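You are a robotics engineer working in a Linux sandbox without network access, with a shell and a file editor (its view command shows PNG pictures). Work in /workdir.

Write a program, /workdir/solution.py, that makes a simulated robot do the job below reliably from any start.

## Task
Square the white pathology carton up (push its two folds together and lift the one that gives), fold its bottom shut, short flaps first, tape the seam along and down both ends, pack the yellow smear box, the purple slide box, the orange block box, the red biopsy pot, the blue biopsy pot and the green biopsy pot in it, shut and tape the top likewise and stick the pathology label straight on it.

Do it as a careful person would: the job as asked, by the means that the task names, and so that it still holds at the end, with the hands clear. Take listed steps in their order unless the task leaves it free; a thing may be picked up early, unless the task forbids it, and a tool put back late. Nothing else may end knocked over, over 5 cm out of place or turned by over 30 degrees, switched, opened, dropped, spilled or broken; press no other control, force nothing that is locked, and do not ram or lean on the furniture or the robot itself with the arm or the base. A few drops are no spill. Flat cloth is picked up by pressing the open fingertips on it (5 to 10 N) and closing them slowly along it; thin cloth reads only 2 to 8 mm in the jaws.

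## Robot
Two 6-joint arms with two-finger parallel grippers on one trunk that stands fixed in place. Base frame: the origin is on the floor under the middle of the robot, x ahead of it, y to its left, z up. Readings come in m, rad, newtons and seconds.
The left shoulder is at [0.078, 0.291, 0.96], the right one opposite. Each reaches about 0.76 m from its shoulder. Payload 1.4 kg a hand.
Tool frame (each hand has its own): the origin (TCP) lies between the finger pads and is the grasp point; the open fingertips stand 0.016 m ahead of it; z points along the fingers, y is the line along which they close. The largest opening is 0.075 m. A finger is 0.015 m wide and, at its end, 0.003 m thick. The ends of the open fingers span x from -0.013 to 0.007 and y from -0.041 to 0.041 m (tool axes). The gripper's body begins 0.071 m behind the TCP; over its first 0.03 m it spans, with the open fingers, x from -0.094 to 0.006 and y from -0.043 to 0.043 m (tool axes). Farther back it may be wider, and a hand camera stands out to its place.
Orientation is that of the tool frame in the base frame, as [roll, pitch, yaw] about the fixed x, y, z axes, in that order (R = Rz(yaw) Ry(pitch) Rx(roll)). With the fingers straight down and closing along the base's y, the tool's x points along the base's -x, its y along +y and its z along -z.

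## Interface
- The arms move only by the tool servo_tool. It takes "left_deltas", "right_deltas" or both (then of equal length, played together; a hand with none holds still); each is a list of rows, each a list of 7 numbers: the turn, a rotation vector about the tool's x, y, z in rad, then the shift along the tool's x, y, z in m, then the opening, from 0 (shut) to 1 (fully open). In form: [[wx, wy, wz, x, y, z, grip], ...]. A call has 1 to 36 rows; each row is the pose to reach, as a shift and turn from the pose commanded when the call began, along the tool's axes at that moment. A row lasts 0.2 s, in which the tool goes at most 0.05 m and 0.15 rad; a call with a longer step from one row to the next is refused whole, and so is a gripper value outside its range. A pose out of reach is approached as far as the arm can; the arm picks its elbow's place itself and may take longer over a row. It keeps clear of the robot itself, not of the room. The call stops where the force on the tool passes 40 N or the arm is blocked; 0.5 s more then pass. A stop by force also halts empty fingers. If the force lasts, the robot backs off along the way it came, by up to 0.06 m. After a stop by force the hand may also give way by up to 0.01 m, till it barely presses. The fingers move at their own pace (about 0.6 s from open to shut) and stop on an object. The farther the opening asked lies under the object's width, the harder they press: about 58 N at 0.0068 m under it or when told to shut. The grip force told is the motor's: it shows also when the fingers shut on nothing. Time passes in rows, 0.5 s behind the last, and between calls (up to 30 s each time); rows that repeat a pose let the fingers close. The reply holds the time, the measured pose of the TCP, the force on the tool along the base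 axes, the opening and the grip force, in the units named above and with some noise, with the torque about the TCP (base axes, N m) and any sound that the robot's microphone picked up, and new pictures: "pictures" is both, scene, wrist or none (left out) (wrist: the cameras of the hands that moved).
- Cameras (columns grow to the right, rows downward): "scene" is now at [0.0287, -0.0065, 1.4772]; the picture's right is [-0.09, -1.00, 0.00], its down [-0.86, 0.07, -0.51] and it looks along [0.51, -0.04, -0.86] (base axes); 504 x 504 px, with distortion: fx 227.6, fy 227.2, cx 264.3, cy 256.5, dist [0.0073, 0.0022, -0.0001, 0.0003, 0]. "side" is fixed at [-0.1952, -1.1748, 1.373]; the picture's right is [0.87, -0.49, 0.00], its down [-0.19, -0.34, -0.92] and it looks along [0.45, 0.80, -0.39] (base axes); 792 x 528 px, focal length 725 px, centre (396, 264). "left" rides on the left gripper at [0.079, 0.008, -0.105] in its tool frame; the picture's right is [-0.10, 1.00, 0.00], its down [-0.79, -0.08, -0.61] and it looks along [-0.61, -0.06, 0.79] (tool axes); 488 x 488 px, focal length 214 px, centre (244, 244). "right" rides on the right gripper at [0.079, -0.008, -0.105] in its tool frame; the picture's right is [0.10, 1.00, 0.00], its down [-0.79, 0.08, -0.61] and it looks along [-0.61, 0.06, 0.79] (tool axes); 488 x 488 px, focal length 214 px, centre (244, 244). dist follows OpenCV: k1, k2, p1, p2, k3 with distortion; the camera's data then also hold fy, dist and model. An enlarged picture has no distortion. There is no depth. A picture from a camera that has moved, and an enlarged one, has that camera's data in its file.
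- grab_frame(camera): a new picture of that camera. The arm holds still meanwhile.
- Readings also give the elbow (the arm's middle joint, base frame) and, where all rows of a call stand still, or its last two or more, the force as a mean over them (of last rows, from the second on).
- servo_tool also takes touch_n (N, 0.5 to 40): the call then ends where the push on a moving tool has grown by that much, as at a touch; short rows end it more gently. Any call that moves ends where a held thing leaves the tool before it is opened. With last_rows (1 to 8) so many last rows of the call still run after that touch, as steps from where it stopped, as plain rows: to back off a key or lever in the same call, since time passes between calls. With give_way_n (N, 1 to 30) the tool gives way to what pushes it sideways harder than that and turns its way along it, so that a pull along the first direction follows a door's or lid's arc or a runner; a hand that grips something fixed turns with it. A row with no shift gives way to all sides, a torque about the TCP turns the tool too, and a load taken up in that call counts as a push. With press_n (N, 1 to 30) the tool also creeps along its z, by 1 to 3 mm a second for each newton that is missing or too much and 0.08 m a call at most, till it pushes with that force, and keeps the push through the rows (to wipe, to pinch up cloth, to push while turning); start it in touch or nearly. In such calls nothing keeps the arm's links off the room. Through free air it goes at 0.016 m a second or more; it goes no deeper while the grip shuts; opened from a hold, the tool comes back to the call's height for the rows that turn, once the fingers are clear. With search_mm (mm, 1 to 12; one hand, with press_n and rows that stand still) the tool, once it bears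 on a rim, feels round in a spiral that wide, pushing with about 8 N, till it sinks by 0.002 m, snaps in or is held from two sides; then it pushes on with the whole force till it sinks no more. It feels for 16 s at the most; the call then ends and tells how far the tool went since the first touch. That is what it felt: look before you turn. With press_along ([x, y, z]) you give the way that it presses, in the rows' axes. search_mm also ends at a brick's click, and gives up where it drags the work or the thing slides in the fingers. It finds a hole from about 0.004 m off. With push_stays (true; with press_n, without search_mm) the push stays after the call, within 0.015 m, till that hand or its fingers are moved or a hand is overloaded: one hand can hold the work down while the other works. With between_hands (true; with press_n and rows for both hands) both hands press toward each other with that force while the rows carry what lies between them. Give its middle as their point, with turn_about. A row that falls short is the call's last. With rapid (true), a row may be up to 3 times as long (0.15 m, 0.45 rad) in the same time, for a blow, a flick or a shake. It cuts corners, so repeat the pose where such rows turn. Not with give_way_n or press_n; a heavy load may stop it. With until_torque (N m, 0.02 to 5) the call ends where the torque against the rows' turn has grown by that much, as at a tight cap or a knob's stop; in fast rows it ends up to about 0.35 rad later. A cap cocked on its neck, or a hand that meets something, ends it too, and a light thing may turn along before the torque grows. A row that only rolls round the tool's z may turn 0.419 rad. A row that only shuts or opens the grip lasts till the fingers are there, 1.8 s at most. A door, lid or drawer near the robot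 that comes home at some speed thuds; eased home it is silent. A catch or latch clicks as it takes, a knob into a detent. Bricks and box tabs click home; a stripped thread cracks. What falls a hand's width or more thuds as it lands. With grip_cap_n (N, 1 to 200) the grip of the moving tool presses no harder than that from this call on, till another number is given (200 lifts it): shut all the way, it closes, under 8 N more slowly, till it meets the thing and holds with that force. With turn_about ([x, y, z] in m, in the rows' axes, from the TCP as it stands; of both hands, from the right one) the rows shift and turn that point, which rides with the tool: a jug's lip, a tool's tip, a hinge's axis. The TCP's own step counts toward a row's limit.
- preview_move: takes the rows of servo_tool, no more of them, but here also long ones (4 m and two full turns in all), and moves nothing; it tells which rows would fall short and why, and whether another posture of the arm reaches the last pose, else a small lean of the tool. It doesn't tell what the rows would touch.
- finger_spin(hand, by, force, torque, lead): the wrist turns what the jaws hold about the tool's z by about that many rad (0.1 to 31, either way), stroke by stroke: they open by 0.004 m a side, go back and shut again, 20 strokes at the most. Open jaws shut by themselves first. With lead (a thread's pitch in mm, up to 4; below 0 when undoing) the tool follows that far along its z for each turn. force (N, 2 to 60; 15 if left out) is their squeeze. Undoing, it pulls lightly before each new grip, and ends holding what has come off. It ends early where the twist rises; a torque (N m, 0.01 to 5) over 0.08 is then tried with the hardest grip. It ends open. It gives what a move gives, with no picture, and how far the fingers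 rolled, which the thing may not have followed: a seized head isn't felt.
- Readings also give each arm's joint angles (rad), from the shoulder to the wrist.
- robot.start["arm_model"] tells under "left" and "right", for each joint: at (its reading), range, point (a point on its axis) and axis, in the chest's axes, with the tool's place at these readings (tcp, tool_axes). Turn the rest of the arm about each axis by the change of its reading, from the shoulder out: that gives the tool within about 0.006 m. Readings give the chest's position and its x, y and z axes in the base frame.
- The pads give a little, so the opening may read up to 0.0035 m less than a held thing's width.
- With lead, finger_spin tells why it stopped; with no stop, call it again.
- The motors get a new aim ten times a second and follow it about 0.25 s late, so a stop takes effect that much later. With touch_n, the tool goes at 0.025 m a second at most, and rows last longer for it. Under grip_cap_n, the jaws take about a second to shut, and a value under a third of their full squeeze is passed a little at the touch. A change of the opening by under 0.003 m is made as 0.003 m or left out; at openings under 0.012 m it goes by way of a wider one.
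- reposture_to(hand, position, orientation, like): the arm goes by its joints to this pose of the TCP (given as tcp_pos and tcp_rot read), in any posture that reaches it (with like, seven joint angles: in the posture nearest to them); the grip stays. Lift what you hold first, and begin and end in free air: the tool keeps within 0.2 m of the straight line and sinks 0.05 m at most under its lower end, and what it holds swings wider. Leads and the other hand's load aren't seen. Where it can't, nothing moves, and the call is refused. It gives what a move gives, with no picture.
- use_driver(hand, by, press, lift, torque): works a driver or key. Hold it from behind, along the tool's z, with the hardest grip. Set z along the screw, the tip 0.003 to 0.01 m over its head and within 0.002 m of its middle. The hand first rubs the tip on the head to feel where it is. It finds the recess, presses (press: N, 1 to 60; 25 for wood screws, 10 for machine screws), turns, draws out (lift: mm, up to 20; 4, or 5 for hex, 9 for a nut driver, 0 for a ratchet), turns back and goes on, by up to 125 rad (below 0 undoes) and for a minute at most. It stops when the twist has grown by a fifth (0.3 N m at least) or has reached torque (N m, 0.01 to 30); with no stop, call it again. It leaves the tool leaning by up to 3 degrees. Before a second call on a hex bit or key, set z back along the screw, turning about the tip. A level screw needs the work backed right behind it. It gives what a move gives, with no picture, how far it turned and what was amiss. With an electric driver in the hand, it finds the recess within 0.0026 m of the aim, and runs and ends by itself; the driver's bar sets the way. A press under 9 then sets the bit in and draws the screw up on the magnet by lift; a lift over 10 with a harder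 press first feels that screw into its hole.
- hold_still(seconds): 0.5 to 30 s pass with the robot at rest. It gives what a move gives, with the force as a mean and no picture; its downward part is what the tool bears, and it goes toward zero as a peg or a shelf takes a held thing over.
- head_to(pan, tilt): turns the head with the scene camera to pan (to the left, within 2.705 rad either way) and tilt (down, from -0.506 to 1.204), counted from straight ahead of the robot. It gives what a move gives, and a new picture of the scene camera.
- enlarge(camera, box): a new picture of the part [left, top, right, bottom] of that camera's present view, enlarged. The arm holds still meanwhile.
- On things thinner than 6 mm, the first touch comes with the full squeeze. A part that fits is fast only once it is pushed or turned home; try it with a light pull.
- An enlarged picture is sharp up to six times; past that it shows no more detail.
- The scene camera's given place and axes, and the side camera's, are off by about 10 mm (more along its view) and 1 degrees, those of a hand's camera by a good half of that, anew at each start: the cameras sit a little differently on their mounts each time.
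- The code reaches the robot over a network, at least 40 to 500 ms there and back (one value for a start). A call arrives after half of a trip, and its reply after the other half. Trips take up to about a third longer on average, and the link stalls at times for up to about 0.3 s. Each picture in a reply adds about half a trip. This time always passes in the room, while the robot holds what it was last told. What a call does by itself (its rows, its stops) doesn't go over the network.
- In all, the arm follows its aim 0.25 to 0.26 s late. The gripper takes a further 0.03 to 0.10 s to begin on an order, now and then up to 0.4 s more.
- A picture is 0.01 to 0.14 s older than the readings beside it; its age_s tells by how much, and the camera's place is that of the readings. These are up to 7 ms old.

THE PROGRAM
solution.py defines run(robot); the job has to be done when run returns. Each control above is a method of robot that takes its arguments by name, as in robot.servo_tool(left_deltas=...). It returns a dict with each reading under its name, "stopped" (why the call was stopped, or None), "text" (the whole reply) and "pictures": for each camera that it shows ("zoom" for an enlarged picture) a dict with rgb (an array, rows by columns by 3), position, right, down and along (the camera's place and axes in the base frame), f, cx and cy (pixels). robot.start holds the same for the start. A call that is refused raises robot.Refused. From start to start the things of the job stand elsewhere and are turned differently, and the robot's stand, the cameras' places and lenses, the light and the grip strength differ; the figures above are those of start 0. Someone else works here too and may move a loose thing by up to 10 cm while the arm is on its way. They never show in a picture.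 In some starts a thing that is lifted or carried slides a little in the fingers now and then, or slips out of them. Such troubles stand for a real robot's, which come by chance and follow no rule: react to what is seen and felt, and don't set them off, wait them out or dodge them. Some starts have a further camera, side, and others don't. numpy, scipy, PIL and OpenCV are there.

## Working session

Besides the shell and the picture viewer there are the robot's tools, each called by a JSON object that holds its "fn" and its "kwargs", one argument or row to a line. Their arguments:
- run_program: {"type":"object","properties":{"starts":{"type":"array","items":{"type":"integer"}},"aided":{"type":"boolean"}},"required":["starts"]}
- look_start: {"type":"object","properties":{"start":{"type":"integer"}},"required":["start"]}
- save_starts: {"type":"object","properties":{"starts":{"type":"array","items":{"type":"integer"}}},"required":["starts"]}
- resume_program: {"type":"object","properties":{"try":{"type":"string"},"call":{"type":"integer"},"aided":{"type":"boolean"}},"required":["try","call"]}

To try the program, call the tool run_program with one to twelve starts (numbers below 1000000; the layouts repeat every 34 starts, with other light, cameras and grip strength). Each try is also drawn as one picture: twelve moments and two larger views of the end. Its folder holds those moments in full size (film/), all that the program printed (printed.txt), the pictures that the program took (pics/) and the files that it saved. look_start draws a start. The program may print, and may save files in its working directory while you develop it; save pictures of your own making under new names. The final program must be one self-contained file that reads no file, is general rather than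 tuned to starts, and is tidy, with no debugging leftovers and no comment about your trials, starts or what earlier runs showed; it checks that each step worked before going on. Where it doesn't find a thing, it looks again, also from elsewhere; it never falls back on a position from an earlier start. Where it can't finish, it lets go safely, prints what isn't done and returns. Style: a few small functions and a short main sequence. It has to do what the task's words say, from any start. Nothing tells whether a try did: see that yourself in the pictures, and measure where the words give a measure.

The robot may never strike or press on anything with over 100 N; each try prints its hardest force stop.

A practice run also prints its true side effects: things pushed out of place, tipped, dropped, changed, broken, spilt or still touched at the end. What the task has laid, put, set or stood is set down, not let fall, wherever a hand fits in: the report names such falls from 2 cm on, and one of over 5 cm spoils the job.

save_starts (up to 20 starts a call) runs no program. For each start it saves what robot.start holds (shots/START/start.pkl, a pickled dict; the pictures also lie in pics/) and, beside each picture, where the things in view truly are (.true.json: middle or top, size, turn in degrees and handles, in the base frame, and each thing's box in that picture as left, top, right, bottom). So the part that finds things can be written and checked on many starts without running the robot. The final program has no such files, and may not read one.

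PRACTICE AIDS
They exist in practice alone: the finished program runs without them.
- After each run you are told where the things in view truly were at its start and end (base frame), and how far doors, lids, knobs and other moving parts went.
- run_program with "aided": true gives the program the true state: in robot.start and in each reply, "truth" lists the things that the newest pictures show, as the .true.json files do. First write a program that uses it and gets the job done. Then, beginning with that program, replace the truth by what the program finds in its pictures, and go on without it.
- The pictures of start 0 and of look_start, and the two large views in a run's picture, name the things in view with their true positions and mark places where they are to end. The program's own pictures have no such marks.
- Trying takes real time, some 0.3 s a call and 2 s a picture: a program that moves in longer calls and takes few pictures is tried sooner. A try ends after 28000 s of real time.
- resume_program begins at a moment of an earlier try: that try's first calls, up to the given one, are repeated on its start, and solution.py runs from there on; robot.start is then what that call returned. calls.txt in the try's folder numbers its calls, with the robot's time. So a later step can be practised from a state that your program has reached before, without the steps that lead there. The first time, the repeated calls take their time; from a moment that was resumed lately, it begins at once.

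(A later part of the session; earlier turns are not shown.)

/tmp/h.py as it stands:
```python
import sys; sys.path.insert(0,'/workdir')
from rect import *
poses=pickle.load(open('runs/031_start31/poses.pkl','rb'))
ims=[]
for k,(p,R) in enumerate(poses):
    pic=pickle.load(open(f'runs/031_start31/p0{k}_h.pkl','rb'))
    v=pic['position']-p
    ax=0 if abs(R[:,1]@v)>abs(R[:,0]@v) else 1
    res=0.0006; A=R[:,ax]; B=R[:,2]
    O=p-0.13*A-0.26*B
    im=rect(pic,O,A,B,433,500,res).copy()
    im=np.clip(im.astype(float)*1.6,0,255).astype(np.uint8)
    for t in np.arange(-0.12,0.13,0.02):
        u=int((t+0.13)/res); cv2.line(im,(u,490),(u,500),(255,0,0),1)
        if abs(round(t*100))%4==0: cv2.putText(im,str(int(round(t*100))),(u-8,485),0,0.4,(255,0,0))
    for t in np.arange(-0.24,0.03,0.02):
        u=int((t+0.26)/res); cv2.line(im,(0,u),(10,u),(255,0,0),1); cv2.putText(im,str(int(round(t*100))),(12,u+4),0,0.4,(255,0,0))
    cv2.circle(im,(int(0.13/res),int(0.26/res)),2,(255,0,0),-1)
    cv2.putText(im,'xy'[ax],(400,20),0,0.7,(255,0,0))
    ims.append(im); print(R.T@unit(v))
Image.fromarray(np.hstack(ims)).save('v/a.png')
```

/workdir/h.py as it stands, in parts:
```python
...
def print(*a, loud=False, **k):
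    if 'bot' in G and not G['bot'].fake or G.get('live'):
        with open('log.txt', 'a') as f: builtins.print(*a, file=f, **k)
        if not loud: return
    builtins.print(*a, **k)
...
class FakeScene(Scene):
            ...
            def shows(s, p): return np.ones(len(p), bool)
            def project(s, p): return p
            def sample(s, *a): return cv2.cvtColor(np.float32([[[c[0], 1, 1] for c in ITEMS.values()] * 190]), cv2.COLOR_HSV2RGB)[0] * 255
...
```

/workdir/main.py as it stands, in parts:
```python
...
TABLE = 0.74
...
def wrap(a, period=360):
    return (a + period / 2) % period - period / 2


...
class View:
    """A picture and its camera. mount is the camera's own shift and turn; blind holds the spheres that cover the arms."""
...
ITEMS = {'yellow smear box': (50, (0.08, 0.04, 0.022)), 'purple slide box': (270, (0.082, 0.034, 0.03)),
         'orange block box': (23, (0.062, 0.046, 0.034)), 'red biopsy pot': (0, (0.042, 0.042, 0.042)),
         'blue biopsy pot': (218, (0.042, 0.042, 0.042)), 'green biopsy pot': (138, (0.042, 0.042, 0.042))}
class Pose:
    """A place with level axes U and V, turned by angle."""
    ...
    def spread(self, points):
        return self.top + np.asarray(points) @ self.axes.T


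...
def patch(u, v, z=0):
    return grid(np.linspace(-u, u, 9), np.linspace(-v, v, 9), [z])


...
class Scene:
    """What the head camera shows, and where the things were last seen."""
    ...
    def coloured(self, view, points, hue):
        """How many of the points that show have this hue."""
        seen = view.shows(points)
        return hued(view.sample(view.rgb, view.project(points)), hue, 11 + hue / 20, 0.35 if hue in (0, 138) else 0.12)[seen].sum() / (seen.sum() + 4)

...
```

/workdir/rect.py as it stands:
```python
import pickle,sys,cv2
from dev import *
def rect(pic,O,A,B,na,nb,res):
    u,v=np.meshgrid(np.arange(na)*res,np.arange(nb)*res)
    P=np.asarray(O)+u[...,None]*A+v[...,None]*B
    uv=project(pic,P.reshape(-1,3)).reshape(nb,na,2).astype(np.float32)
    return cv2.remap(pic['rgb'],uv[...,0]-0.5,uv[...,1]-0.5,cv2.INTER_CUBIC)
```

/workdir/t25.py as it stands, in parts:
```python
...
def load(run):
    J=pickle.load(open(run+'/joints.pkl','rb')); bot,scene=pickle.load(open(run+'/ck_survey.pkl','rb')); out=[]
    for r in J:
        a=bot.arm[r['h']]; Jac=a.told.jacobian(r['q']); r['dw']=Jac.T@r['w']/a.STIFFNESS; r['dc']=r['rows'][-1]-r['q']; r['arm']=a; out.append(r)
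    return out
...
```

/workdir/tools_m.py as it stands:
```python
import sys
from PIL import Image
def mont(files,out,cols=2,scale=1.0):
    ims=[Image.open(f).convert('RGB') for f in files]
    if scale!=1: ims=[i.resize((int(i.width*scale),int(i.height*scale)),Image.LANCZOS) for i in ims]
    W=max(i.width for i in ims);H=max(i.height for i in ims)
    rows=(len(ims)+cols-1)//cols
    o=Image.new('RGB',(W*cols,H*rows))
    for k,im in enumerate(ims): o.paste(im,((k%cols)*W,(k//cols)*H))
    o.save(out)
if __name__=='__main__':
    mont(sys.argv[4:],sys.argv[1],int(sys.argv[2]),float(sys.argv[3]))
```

```bash
cd /workdir; python tools_m.py /tmp/a.png 3 1 runs/112_start110/p003_fit_yellow.png runs/112_start110/p012_fit_orange.png runs/112_start116/p005_fit_orange.png; cat > t42.py <<'EOF'
import sys,glob,pickle,os
from h import *
short = {k.split()[0]: k for k in ITEMS}
rows=[]
for f in sorted(glob.glob('runs/1[01]?_start*/p0[012]?_fit_*.pkl')):
    k = f.split('_fit_')[1][:-4]
    if k not in short: continue
    x = pickle.load(open(f,'rb')); pic=x['pic']
    if x['stage']!='survey': continue
    name = short[k]; hue,size = ITEMS[name]; t = x['truth'].get(name); v=x['values']
    if t is None or np.linalg.norm(np.array(t['centre'][:2])-v[:2])>0.01: continue
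    view = View(dict(pic, rgb=pic['rgb']*x['gains']['scene']), x['mount']['scene'], x['blind'])
    pts = Pose(v,v[2],TABLE+0.004+size[2]).spread(0.45*patch(*size[:2]))
    rgb = view.sample(view.rgb, view.project(pts)); hsv = cv2.cvtColor(rgb[None]/255, cv2.COLOR_RGB2HSV)[0]
    top = hsv[np.argsort(-hsv[:,1])[:25]]
    rows.append((Scene.coloured(None, view, pts, hue), f[5:17], k, view.shows(pts).sum(), np.median(top,0), x['gains']['scene']))
seen=set()
for r in sorted(rows, key=lambda r:r[0]):
    if (r[1],r[2]) in seen: continue
    seen.add((r[1],r[2]))
    if len(seen)<22: print(round(r[0],2), *r[1:])
for k in short:
    H = np.array([r[4] for r in rows if r[2]==k]); H[:,0]=wrap(H[:,0]-ITEMS[short[k]][0]); print(k, len(H), H.min(0), H.max(0))
EOF
python t42.py
```

```text
0.0 112_start110 yellow 81 [85.786  0.12   0.812] [0.77  0.814 0.844]
0.0 112_start116 orange 81 [45.839  0.13   0.998] [0.999 0.999 0.999]
0.22 112_start110 orange 81 [34.131  0.225  1.   ] [1.001 1.001 1.001]
0.28 110_start57/ purple 81 [259.438   0.144   0.859] [0.936 0.928 0.898]
0.35 106_start26/ purple 81 [259.691   0.167   0.734] [0.961 0.944 0.918]
0.36 105_start26/ purple 81 [258.941   0.18    0.733] [0.961 0.944 0.918]
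0.36 105_start5/p purple 81 [257.967   0.164   0.704] [0.894 0.888 0.887]
0.36 109_start5/p purple 81 [258.003   0.163   0.692] [0.893 0.887 0.887]
0.38 106_start5/p purple 81 [257.4     0.162   0.701] [0.894 0.887 0.887]
0.39 107_start5/p purple 81 [257.189   0.168   0.718] [0.894 0.887 0.887]
0.41 110_start39/ purple 81 [259.694   0.193   0.652] [0.976 0.966 0.927]
0.41 111_start69/ purple 81 [259.917   0.146   0.81 ] [1.156 1.097 1.049]
0.41 112_start116 purple 81 [260.487   0.168   0.918] [0.999 0.999 0.999]
0.48 111_start91/ purple 81 [258.291   0.166   0.845] [0.96  0.984 1.012]
0.51 109_start33/ orange 81 [23.12   0.424  0.821] [0.821 0.853 0.847]
0.52 111_start93/ orange 81 [25.897  0.197  0.894] [0.895 0.949 0.975]
0.53 106_start33/ yellow 81 [49.97   0.559  0.817] [0.821 0.853 0.847]
0.53 106_start33/ orange 81 [23.027  0.426  0.82 ] [0.821 0.853 0.847]
0.53 107_start33/ yellow 81 [50.075  0.572  0.816] [0.82  0.854 0.847]
0.53 107_start33/ orange 81 [22.992  0.415  0.819] [0.82  0.854 0.847]
0.53 111_start101 purple 81 [262.423   0.331   0.636] [1.004 0.957 0.948]
yellow 81 [-4.969  0.112  0.703] [39.552  0.88   1.001]
purple 75 [-14.73    0.139   0.501] [4.841 0.539 0.918]
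orange 81 [-5.658  0.112  0.712] [23.675  0.799  1.01 ]
red 67 [0.731 0.514 0.605] [1.915 0.642 0.72 ]
blue 67 [-1.915  0.456  0.558] [1.076 0.602 0.67 ]
green 67 [-0.485  0.415  0.475] [2.358 0.574 0.583]
```

View /tmp/a.png

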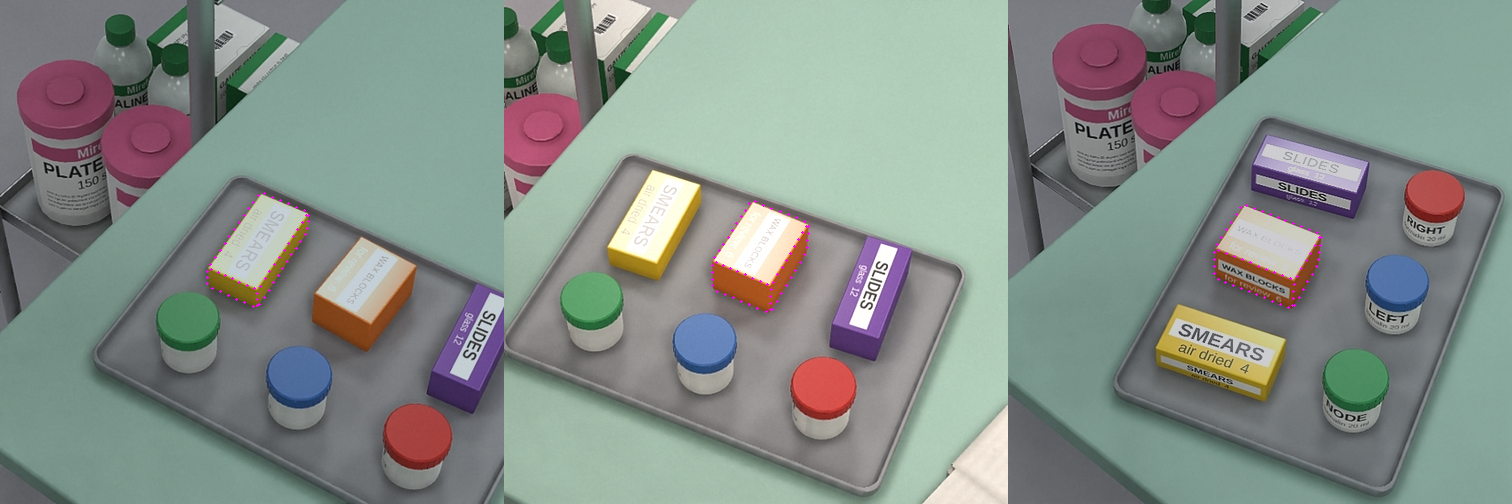

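```bash
cd /workdir && wc -l src/*.py && cat src/a_motion.py
```

```text
   485 src/a_motion.py
   150 src/b_eyes.py
   553 src/b_scene.py
   480 src/c_job.py
   210 src/d_tape.py
   124 src/e_pack.py
   102 src/f_label.py
    50 src/y_job.py
     4 src/z_main.py
  2158 total
"""Squares a flat carton up, shuts and tapes its bottom, packs it, shuts and tapes its top and labels it."""
import contextlib
import copy
import itertools

import cv2
import numpy as np
from scipy.optimize import least_squares
from scipy.spatial.transform import Rotation

HANDS = ('left', 'right')
ENDS = (('left', 1), ('right', -1))
TABLE = 0.74
Z = np.array([0., 0., 1.])
NO_PUSH = np.zeros(3)


class Trouble(Exception):
    """A step did not work."""


class Unseen(Trouble):
    """A thing is not seen, or not as it should be."""


class NoWay(Trouble):
    """A hand cannot get to a pose."""


class Stopped(Trouble):
    """The robot has cut a move short."""


# ---------------------------------------------------------------- geometry

def sind(a):
    return np.sin(np.radians(a))


def cosd(a):
    return np.cos(np.radians(a))


def unit(v):
    return np.asarray(v, float) / np.linalg.norm(v)


def bearing(v):
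    return np.degrees(np.arctan2(v[1], v[0]))


def wrap(a, period=360):
    return (a + period / 2) % period - period / 2


def turn(v):
    return Rotation.from_rotvec(v).as_matrix()


def turn_of(R):
    return Rotation.from_matrix(R).as_rotvec()


def yawed(a):
    return turn(np.radians(a) * Z)


def frame(z, x):
    z = unit(z)
    x = unit(x - z * (x @ z))
    return np.column_stack([x, np.cross(z, x), z])


def lean(ahead, side, pitch, tilt=0):
    """Tool frame that points down, pitched toward ahead and tilted toward side, with its camera behind."""
    return frame(sind(pitch) * ahead + cosd(pitch) * (sind(tilt) * side - cosd(tilt) * Z), -ahead)


def beads(*segments):
    """Spheres (x, y, z, radius) along segments (start, end, radius)."""
    rows = [np.r_[p, r] for a, b, r in segments
            for p in np.linspace(a, b, 2 + int(np.linalg.norm(np.subtract(b, a)) / max(r, 0.012)))]
    return np.array(rows).reshape(-1, 4)


def distance(points, block):
    """Signed distance of points from a block (centre, axes, half sizes)."""
    centre, axes, half = block
    d = np.abs((points - centre) @ axes) - half
    return np.linalg.norm(np.maximum(d, 0), axis=-1) + np.minimum(d.max(-1), 0)


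# ---------------------------------------------------------------- arms

class Chain:
    """Kinematics of one arm."""
    USED = [0, 1, 3, 4, 5, 6]
    SHY = np.array([1, 1, 14, 1, 1, 1])  # A straight elbow does not bend again.

    def __init__(self, start, name):
        model, chest = start['arm_model'][name], np.array(start['chest position'])
        self.zero = np.array(model['at'])[self.USED]
        self.low, self.high = np.array(model['range'])[self.USED].T
        self.points = np.array(model['point'])[self.USED] + chest
        self.axes = np.array([unit(a) for a in np.array(model['axis'])[self.USED]])
        self.cross = np.array([np.cross(np.eye(3), a) for a in self.axes])
        self.tcp = np.array(model['tcp']) + chest
        self.tool = Rotation.from_matrix(np.array(model['tool_axes']).T).as_matrix()

    def links(self, q):
        """Tool place and frame, joint places and joint axes, for one posture or many."""
        d = (np.asarray(q) - self.zero)[..., None, None]
        turns = np.eye(3) + np.sin(d) * self.cross + (1 - np.cos(d)) * (self.cross @ self.cross)
        R, t = np.broadcast_to(np.eye(3), d.shape[:-3] + (3, 3)), 0
        points, axes = [], []
        for k, (p, a) in enumerate(zip(self.points, self.axes)):
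            points.append(R @ p + t)
            axes.append(R @ a)
            R = R @ turns[..., k, :, :]
            t = points[-1] - R @ p
        return R @ self.tcp + t, R @ self.tool, np.stack(points, -2), np.stack(axes, -2)

    def pose(self, q):
        return self.links(q)[:2]

    def jacobian(self, q):
        p, _, points, axes = self.links(q)
        return np.vstack([np.cross(axes, p - points).T, axes.T])

    def near(self, p, R, q, rounds=40, tip=NO_PUSH, margin=0):
        """The posture next to q that comes nearest to a pose of the tip, and by how much it misses; the turn gives way first."""
        low, high = self.low + margin * self.SHY, self.high - margin
        for _ in range(rounds):
            p0, R0, points, axes = self.links(q)
            p0 = p0 + R0 @ tip
            miss = np.r_[p - p0, 0.03 * turn_of(R @ R0.T)]
            J = np.vstack([np.cross(axes, p0 - points).T, 0.03 * axes.T])
            for _ in range(3):
                step = J.T @ np.linalg.solve(J @ J.T + 2e-5 * np.eye(6), miss)
                free = np.where(step > 0, q < high, q > low) | (step == 0)
                if free.all():
                    break
                J *= free
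            q = np.clip(q + step * 0.4 / max(0.4, np.abs(step).max()), low, high)
            if np.abs(step).max() < 1e-4:
                break
        return q, np.linalg.norm(miss)

    def solve(self, p, R, tip=NO_PUSH, most=1e-4):
        """A posture for a pose of the tip, or None."""
        facing = np.radians(bearing(p - R @ (tip + [0.044, 0, 0.15]) - self.points[0])) * self.axes[0][2]
        found = []
        for roll in (0, -1.6, 1.6):
            found.append(self.near(p, R, np.array([facing, 0.4, 1.4, 0.6, 1.57, roll]), 25, tip, 0.04))
            if found[-1][1] < 1e-4:
                break
        q, miss = min(found, key=lambda result: result[1])
        return q if miss < most else None

    def slack(self, q):
        return np.minimum(q - self.low, self.high - q).min()


class Arm:
    """One arm: where its tip is wanted, how hard it is to push, and the command that makes the soft joints do so.
    told is the arm as its readings and commands have it; chain is the arm with the offsets of its joints and its base."""
    MISS = 0.008
    STIFFNESS = np.array([80., 80., 80., 10., 10., 10.])
    FRICTION, DRAG = np.array([[0.0045, 0.0078, 0.006, 0.0195, 0.0195, 0.016], [0.001, 0.002, 0.0023, 0.0057, 0.004, 0.004]])
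    SAG = np.array([0, -0.0038, -0.0036, 0, 0, 0])
    PALM = beads(*[((x, -0.028, -0.086), (x, 0.028, -0.086), 0.017) for x in (-0.079, -0.044, -0.009)],
                 ((-0.044, 0, -0.125), (-0.044, 0, -0.17), 0.036),
                 ((0.085, 0, -0.108), (0.085, 0, -0.108), 0.022), ((0.085, 0, -0.108), (-0.01, 0, -0.14), 0.008))
    FINGER = beads(((0.004, 0.001, 0.014), (0.002, 0.007, -0.015), 0.003), ((0.002, 0.007, -0.015), (-0.004, 0.015, -0.06), 0.009),
                   ((-0.011, 0.001, 0.014), (-0.036, 0.005, -0.017), 0.003), ((-0.036, 0.005, -0.017), (-0.083, 0.008, -0.056), 0.006),
                   ((-0.02, 0.015, -0.035), (-0.055, 0.015, -0.058), 0.01))

    def __init__(self, name, start):
        self.name = name
        self.told, self.chain = Chain(start, name), Chain(start, name)
        self.grip = 1.0
        self.tip = np.zeros(3)
        self.read(start)
        self.sent = self.reading
        self.restart()
        self.drop()

    def read(self, reply):
        self.reading = np.array(reply[self.name + '_tcp_pos']), Rotation.from_euler('xyz', reply[self.name + '_tcp_rot']).as_matrix()
        self.q = self.told.near(*self.reading, np.array(reply[self.name + '_joint angles'])[Chain.USED], 5)[0]
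        self.pos, self.rot = self.chain.pose(self.q)
        self.width = reply[self.name + '_gripper_width']

    def restart(self):
        self.p, self.R = self.pos, self.rot
        self.wanted = self.turned = self.q
        self.push = NO_PUSH
        self.way, self.bend, self.trim, self.friction = np.zeros((4, 6))

    def correct(self, offsets, shift):
        self.chain.zero, self.chain.points, self.chain.tcp = self.told.zero - offsets, self.told.points + shift, self.told.tcp + shift
        (self.pos, self.rot), (self.p, self.R) = self.chain.pose(self.q), self.chain.pose(self.wanted)

    def take(self, weight, centre, shape):
        self.weight, self.centre, self.cargo = weight, np.asarray(centre, float), shape
        self.source, self.span = (self.p, self.R), self.width

    def drop(self):
        self.take(0.0, NO_PUSH, beads())

    @contextlib.contextmanager
    def bare(self):
        """Leave what the hand holds out of its body for a while."""
        cargo, self.cargo = self.cargo, beads()
        try:
            yield
        finally:
            self.cargo = cargo

    @property
    def at(self):
        return self.pos + self.rot @ self.tip

    @property
    def goal(self):
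        return self.p + self.R @ self.tip

    def holds(self, width):
        return abs(self.width - width) < 0.006

    def error(self):
        return np.linalg.norm(self.at - self.goal) + 0.1 * np.linalg.norm(turn_of(self.rot @ self.R.T))

    def posture(self, p, R, most=1e-4):
        return self.chain.solve(p, R, self.tip, most)

    def reaches(self, *poses):
        return all(self.posture(*pose[:2]) is not None for pose in poses)

    def softness(self, way):
        """How far the tool's command has to lead for each newton that the tip pushes this way."""
        J = self.chain.jacobian(self.wanted)
        return np.linalg.norm(J[:3] @ (J.T @ np.r_[way, np.cross(self.R @ self.tip, way)] / self.STIFFNESS))

    def lead(self):
        return self.way * self.friction + self.bend

    def command(self):
        asked = np.clip(self.wanted + self.lead() + self.trim, self.chain.low + 0.028 * Chain.SHY, self.chain.high - 0.035)
        return (*self.told.pose(asked), self.grip)

    def aim(self, q, grip, push):
        """The joints give under the push and the load, and their friction grows with all that they bear."""
        self.p, self.R, points, axes = self.chain.links(q)
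        self.wanted, self.grip, self.push = q, grip, push

        def torque(place, force, joints=6):
            return (np.cross(place - points, force) * axes).sum(1) * (np.arange(6) < joints)

        pushing, lifting = torque(self.goal, push), torque(self.p + self.R @ self.centre, self.weight * Z)
        own = (torque(points[1:3].mean(0), 15 * Z, 2) + torque(points[2:4].mean(0), 12 * Z, 3) + torque(points[4], 6 * Z, 4)
               + torque(self.p - self.R @ [0.03, 0, 0.1], 8 * Z))
        self.bend = (pushing + lifting) / self.STIFFNESS + self.SAG
        self.friction = self.FRICTION + self.DRAG * np.abs(pushing + lifting + own)
        urge = q + 0.15 * pushing / self.STIFFNESS
        turns = np.abs(urge - self.turned) > 0.0015
        self.way = np.where(turns, np.sign(urge - self.turned), self.way)
        self.turned = np.where(turns | ((urge - self.turned) * self.way > 0), urge, self.turned)
        return self.command()

    def reach(self, p, R, grip, push):
        q, miss = self.chain.near(p, R, self.wanted, tip=self.tip, margin=0.04)
        dev('miss', self.name, miss)
        if miss > self.MISS:
            raise NoWay(f'the {self.name} hand cannot reach {np.round(p, 3)}')
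        return self.aim(q, grip, push)

    def learn(self, normal=None):
        """Trim the command by what is left of the error; in touch with a face, take the face's place as felt."""
        if normal is not None:
            self.p = self.p + normal * ((self.at - self.goal) @ normal)
            before, self.wanted = self.wanted, self.chain.near(self.p, self.R, self.wanted)[0]
            self.turned = self.turned + self.wanted - before
        error = self.wanted - self.q
        self.trim = self.trim + error * np.where(error * self.way > 0, 0.9, 0.4)
        self.way = np.where(np.abs(error) > 0.003, np.sign(error), self.way)
        return self.command()

    def body(self, q, grip=None):
        """Centres and radii of spheres that cover the hand, its load and the arm; the upper arm's come last."""
        p, R, points, _ = self.chain.links(q)
        finger = self.FINGER + [0, 0.0375 * (self.grip if grip is None else grip), 0, 0]
        hand = np.vstack([finger, finger * [1, -1, 1, 1], self.PALM, self.cargo])
        centres, radii = [p[..., None, :] + hand[:, :3] @ np.swapaxes(R, -1, -2)], [hand[:, 3]]
        for k, count, radius in ((3, 3, 0.046), (2, 7, 0.042), (1, 6, 0.04)):
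            t = np.linspace(0, 1, count)[:, None]
            centres.append(points[..., k + 1, None, :] * (1 - t) + points[..., k, None, :] * t)
            radii.append(np.full(count, radius))
        return np.concatenate(centres, -2), np.concatenate(radii)


class Bot:
    """Both arms, and the things that their free moves go round."""

    def __init__(self, robot):
        self.robot, self.last, self.tries = robot, robot.start, 0
        self.arm = {h: Arm(h, robot.start) for h in HANDS}
        level = np.eye(3)
        self.things = {'table': ([0.7, 0, TABLE - 0.1], level, [0.53, 1.2, 0.1]),
                       'platform': ([0.0426, 0, 0.819], level, [0.1216, 0.4354, 0.035]),
                       'mast': ([-0.02, 0, 1.2], level, [0.07, 0.07, 0.4]), 'head': ([0, 0, 1.5], level, [0.13, 0.13, 0.13])}

    def call(self, name, **arguments):
        try:
            reply = getattr(self.robot, name)(**arguments)
        except self.robot.Refused as refusal:
            raise Trouble(str(refusal)) from refusal
        if 'left_tcp_pos' in reply:
            self.last = reply
            for arm in self.arm.values():
                arm.read(reply)
        return reply

    def heard(self, sound):
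        return any(line.startswith('heard') and sound in line for line in self.last['text'].split('\n'))

    def play(self, rows, **options):
        """Send rows of commanded poses (p, R, grip), in as many calls as they need."""
        done, total = 0, max(map(len, rows.values()))
        while done < total:
            deltas = {}
            for h, poses in rows.items():
                p0, R0 = self.arm[h].sent
                deltas[h] = np.array([[*turn_of(R0.T @ R), *(R0.T @ (p - p0)), g] for p, R, g in poses[done:done + 36]])
            n = min(1 + np.argmax(np.r_[np.linalg.norm(d[:-1, :3], axis=1) > 1.8, True]) for d in deltas.values())
            reply = self.call('servo_tool', rapid=True, **{h + '_deltas': d[:n].tolist() for h, d in deltas.items()}, **options)
            done += n
            for h in rows:
                arm = self.arm[h]
                arm.sent = arm.told.pose(arm.q + arm.lead()) if f'{h} hand out of reach' in reply['text'] else rows[h][done - 1][:2]
            if reply['stopped']:
                self.after_stop(rows)
                raise Stopped(reply['stopped'])

    def after_stop(self, moved):
        """A stop makes both hands' commands their measured poses; a hand that was only holding takes up its push again."""
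        for h, arm in self.arm.items():
            arm.sent = arm.reading
            if h in moved or not arm.push.any():
                arm.restart()
        for h, arm in self.arm.items():
            if arm.push.any():
                push, arm.push = arm.push, NO_PUSH
                self.go(h, push=push)

    def move(self, paths, speed=0.15, spin=0.6, rest=1, **options):
        """paths: hand -> waypoints (p, R, grip, push), None or left out for unchanged, passed in step by the hands."""
        rows, arms = {h: [] for h in paths}, {h: copy.copy(self.arm[h]) for h in paths}
        for k in range(max(map(len, paths.values()))):
            legs, n = {}, 1
            for h, way in paths.items():
                arm = arms[h]
                now = (arm.goal, arm.R, arm.grip, arm.push)
                p, R, grip, push = [a if b is None else b for a, b in zip(now, (*way[min(k, len(way) - 1)], None, None, None))]
                legs[h] = now, p - now[0], turn_of(arm.R.T @ R), grip, push - arm.push
                n = max(n, *(np.linalg.norm(legs[h][i]) / most for i, most in ((1, 0.2 * speed), (2, 0.2 * spin), (4, 2))))
            n = int(np.ceil(n - 1e-6))
            for h, (now, shift, twist, grip, more) in legs.items():
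                rows[h] += [arms[h].reach(now[0] + shift * t, now[1] @ turn(twist * t), grip, now[3] + more * t)
                            for t in np.arange(1, n + 1) / n]
        for h in paths:
            vars(self.arm[h]).update(vars(arms[h]))
        self.play({h: r + r[-1:] * rest for h, r in rows.items()}, **options)

    def go(self, h, p=None, R=None, grip=None, push=None, **options):
        self.move({h: [(p, R, grip, push)]}, **options)

    def both(self, steps, **options):
        self.move({h: [step[h] for step in steps] for h in steps[0]}, **options)

    def release(self, h, grip):
        """Open the fingers, and only then lift the cap on their force."""
        self.go(h, grip=grip, rest=2)
        self.go(h, rest=0, grip_cap_n=200)

    def use(self, tip):
        for arm in self.arm.values():
            arm.tip = tip

    def settle(self, *hands, within=0.002, tries=2):
        for _ in range(tries):
            off = [h for h in hands or HANDS if self.arm[h].error() > within]
            if any(self.arm[h].error() > 0.07 for h in off):
                raise Trouble('a hand is held up')
            if off:
                self.play({h: [self.arm[h].learn()] * 2 for h in off})

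    def track(self, steps, speed=0.05, within=0.004, most=8):
        """Pass the steps one by one; what a tip falls short by is added to its push, up to most newtons."""
        extra = {h: NO_PUSH for h in steps[0]}
        for step in steps:
            for _ in range(3):
                self.move({h: [(p, R, g, push + extra[h])] for h, (p, R, g, push) in step.items()}, speed=speed, rest=0)
                short = {h: self.arm[h].goal - self.arm[h].at for h in step}
                for h in step:
                    more = extra[h] + 180 * short[h]
                    extra[h] = more * most / max(np.linalg.norm(more), most)
                if max(map(np.linalg.norm, short.values())) < within:
                    break

    def clearance(self, h, q, grip=None, but=()):
        """The least gap between an arm in these postures and the things, the other arm and its own shoulder."""
        arm, other = self.arm[h], self.arm[HANDS[h == 'left']]
        centres, radii = arm.body(q, grip)
        gaps = [(distance(centres, block) - radii)[..., :-6].min(-1) for name, block in self.things.items() if name not in but]
        for mine, places, sizes in ((slice(None), *other.body(other.wanted)),
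                                    (slice(-16), arm.chain.points[1] - np.outer([0, 0.05, 0.1], Z), 0.035)):
            squares = (centres[..., mine, :] ** 2).sum(-1)[..., None] + (places ** 2).sum(-1) - 2 * centres[..., mine, :] @ places.T
            gaps.append((np.sqrt(np.abs(squares)) - radii[mine, None] - sizes).min((-1, -2)) - 0.015)
        return np.min(gaps, axis=0)

    def leeway(self, h, poses, grip=None, but=()):
        """The least gap round a hand at these poses, less a little where it can hardly reach them; -1 where it cannot."""
        arm = self.arm[h]
        postures = [arm.posture(*pose[:2]) for pose in poses]
        if any(q is None for q in postures):
            return -1
        return min(0.015, self.clearance(h, np.array(postures), grip, ('table', *but)).min()) - 0.05 * max(0, 0.3 - min(map(arm.chain.slack, postures)))

    def route(self, h, goal, grip, but):
        """Postures from the present one to the goal, by way of two others where the straight way is not clear."""
        arm, chance = self.arm[h], np.random.default_rng(0)
        ends = np.array([arm.wanted, goal])
        room = self.clearance(h, ends, grip, but)

        def judged(middle):
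            corners = np.vstack([ends[0], middle, ends[1]])
            way = np.vstack([np.linspace(a, b, 2 + int(np.abs(b - a).max() / 0.04))[1:] for a, b in zip(corners, corners[1:])])
            wanted = np.min([np.abs(way - q).max(1) * 0.06 + r - 0.004 for q, r in zip(ends, room)], axis=0).clip(None, 0.03)
            lack = (wanted - self.clearance(h, way, grip, but)).clip(0)
            cost = 80 * np.linalg.norm(lack) + np.linalg.norm(np.diff(corners, axis=0), axis=1).sum()
            return cost, (lack / np.maximum(wanted, 0.006)).max(), middle, way

        def raised(up, back):
            return np.array([arm.chain.near(p + up * Z - back * R[:, 2], R, q, 8, margin=0.08)[0] for q, p, R in zip(ends, *arm.chain.pose(ends))])

        best = judged(np.linspace(*ends, 4)[1:3])
        if best[1] > 0.1:
            best = min([best] + [judged(raised(up, back)) for up in (0, 0.04, 0.08, 0.14) for back in (0, 0.05)], key=lambda way: way[0])
        for k in range(500):
            if best[1] < 0.1 + k / 1000:
                return best[3]
            trial = best[2] + chance.normal(0, chance.choice([0.04, 0.1, 0.25]), 6) * chance.choice([[1, 0], [0, 1], [1, 1]])[:, None]
            best = min(best, judged(np.clip(trial, arm.chain.low + 0.05 * Chain.SHY, arm.chain.high - 0.08)), key=lambda way: way[0])
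        raise NoWay(f'the {h} hand finds no free way')

    def travel(self, h, p, R, grip=None, speed=0.35, but=()):
        """Move a hand's tip through free air to a pose."""
        arm = self.arm[h]
        grip = arm.grip if grip is None else grip
        goal = arm.posture(p, R, arm.MISS)
        if goal is None:
            raise NoWay(f'the {h} hand cannot reach {np.round(p, 3)}')
        dev('miss', h, 0.03 * np.linalg.norm(turn_of(R.T @ arm.chain.pose(goal)[1])))
        self.settle(h, within=0.014)
        arm.trim = np.zeros(6)
        way = np.vstack([arm.wanted, self.route(h, goal, max(grip, arm.grip), but)])
        places, frames = arm.chain.pose(way)
        twists = Rotation.from_matrix(frames[1:] @ frames[:-1].transpose(0, 2, 1)).magnitude()
        lengths = np.max([np.linalg.norm(np.diff(places, axis=0), axis=1), 0.28 * twists, 0.28 * np.abs(np.diff(way, axis=0)).max(1)], axis=0)
        along = np.r_[0, np.cumsum(lengths + 1e-6)]
        n = 2 + int(1.3 * along[-1] / (0.2 * speed))
        t = np.arange(1, n + 1) / n
        marks = along[-1] * (0.5 * t + 0.25 * (1 - np.cos(np.pi * t)))
        rows = [arm.aim(q, grip, NO_PUSH) for q in np.column_stack([np.interp(marks, along, joint) for joint in way.T])]
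        self.play({h: rows + rows[-1:]})

    def park(self, *hands):
        """Put hands aside, out of the head camera's view of the table; if none are named, those that are free."""
        for h, side in ENDS:
            arm, out = self.arm[h], yawed(55 * side)
            place = np.array([0.25, 0.57 * side, 1.0])
            if (h in hands or not (hands or arm.weight or arm.push.any())) and np.linalg.norm(arm.p - place) > 0.01:
                R = lean(out[:, 0], out[:, 1], 15)
                self.travel(h, place + R @ arm.tip, R)
```

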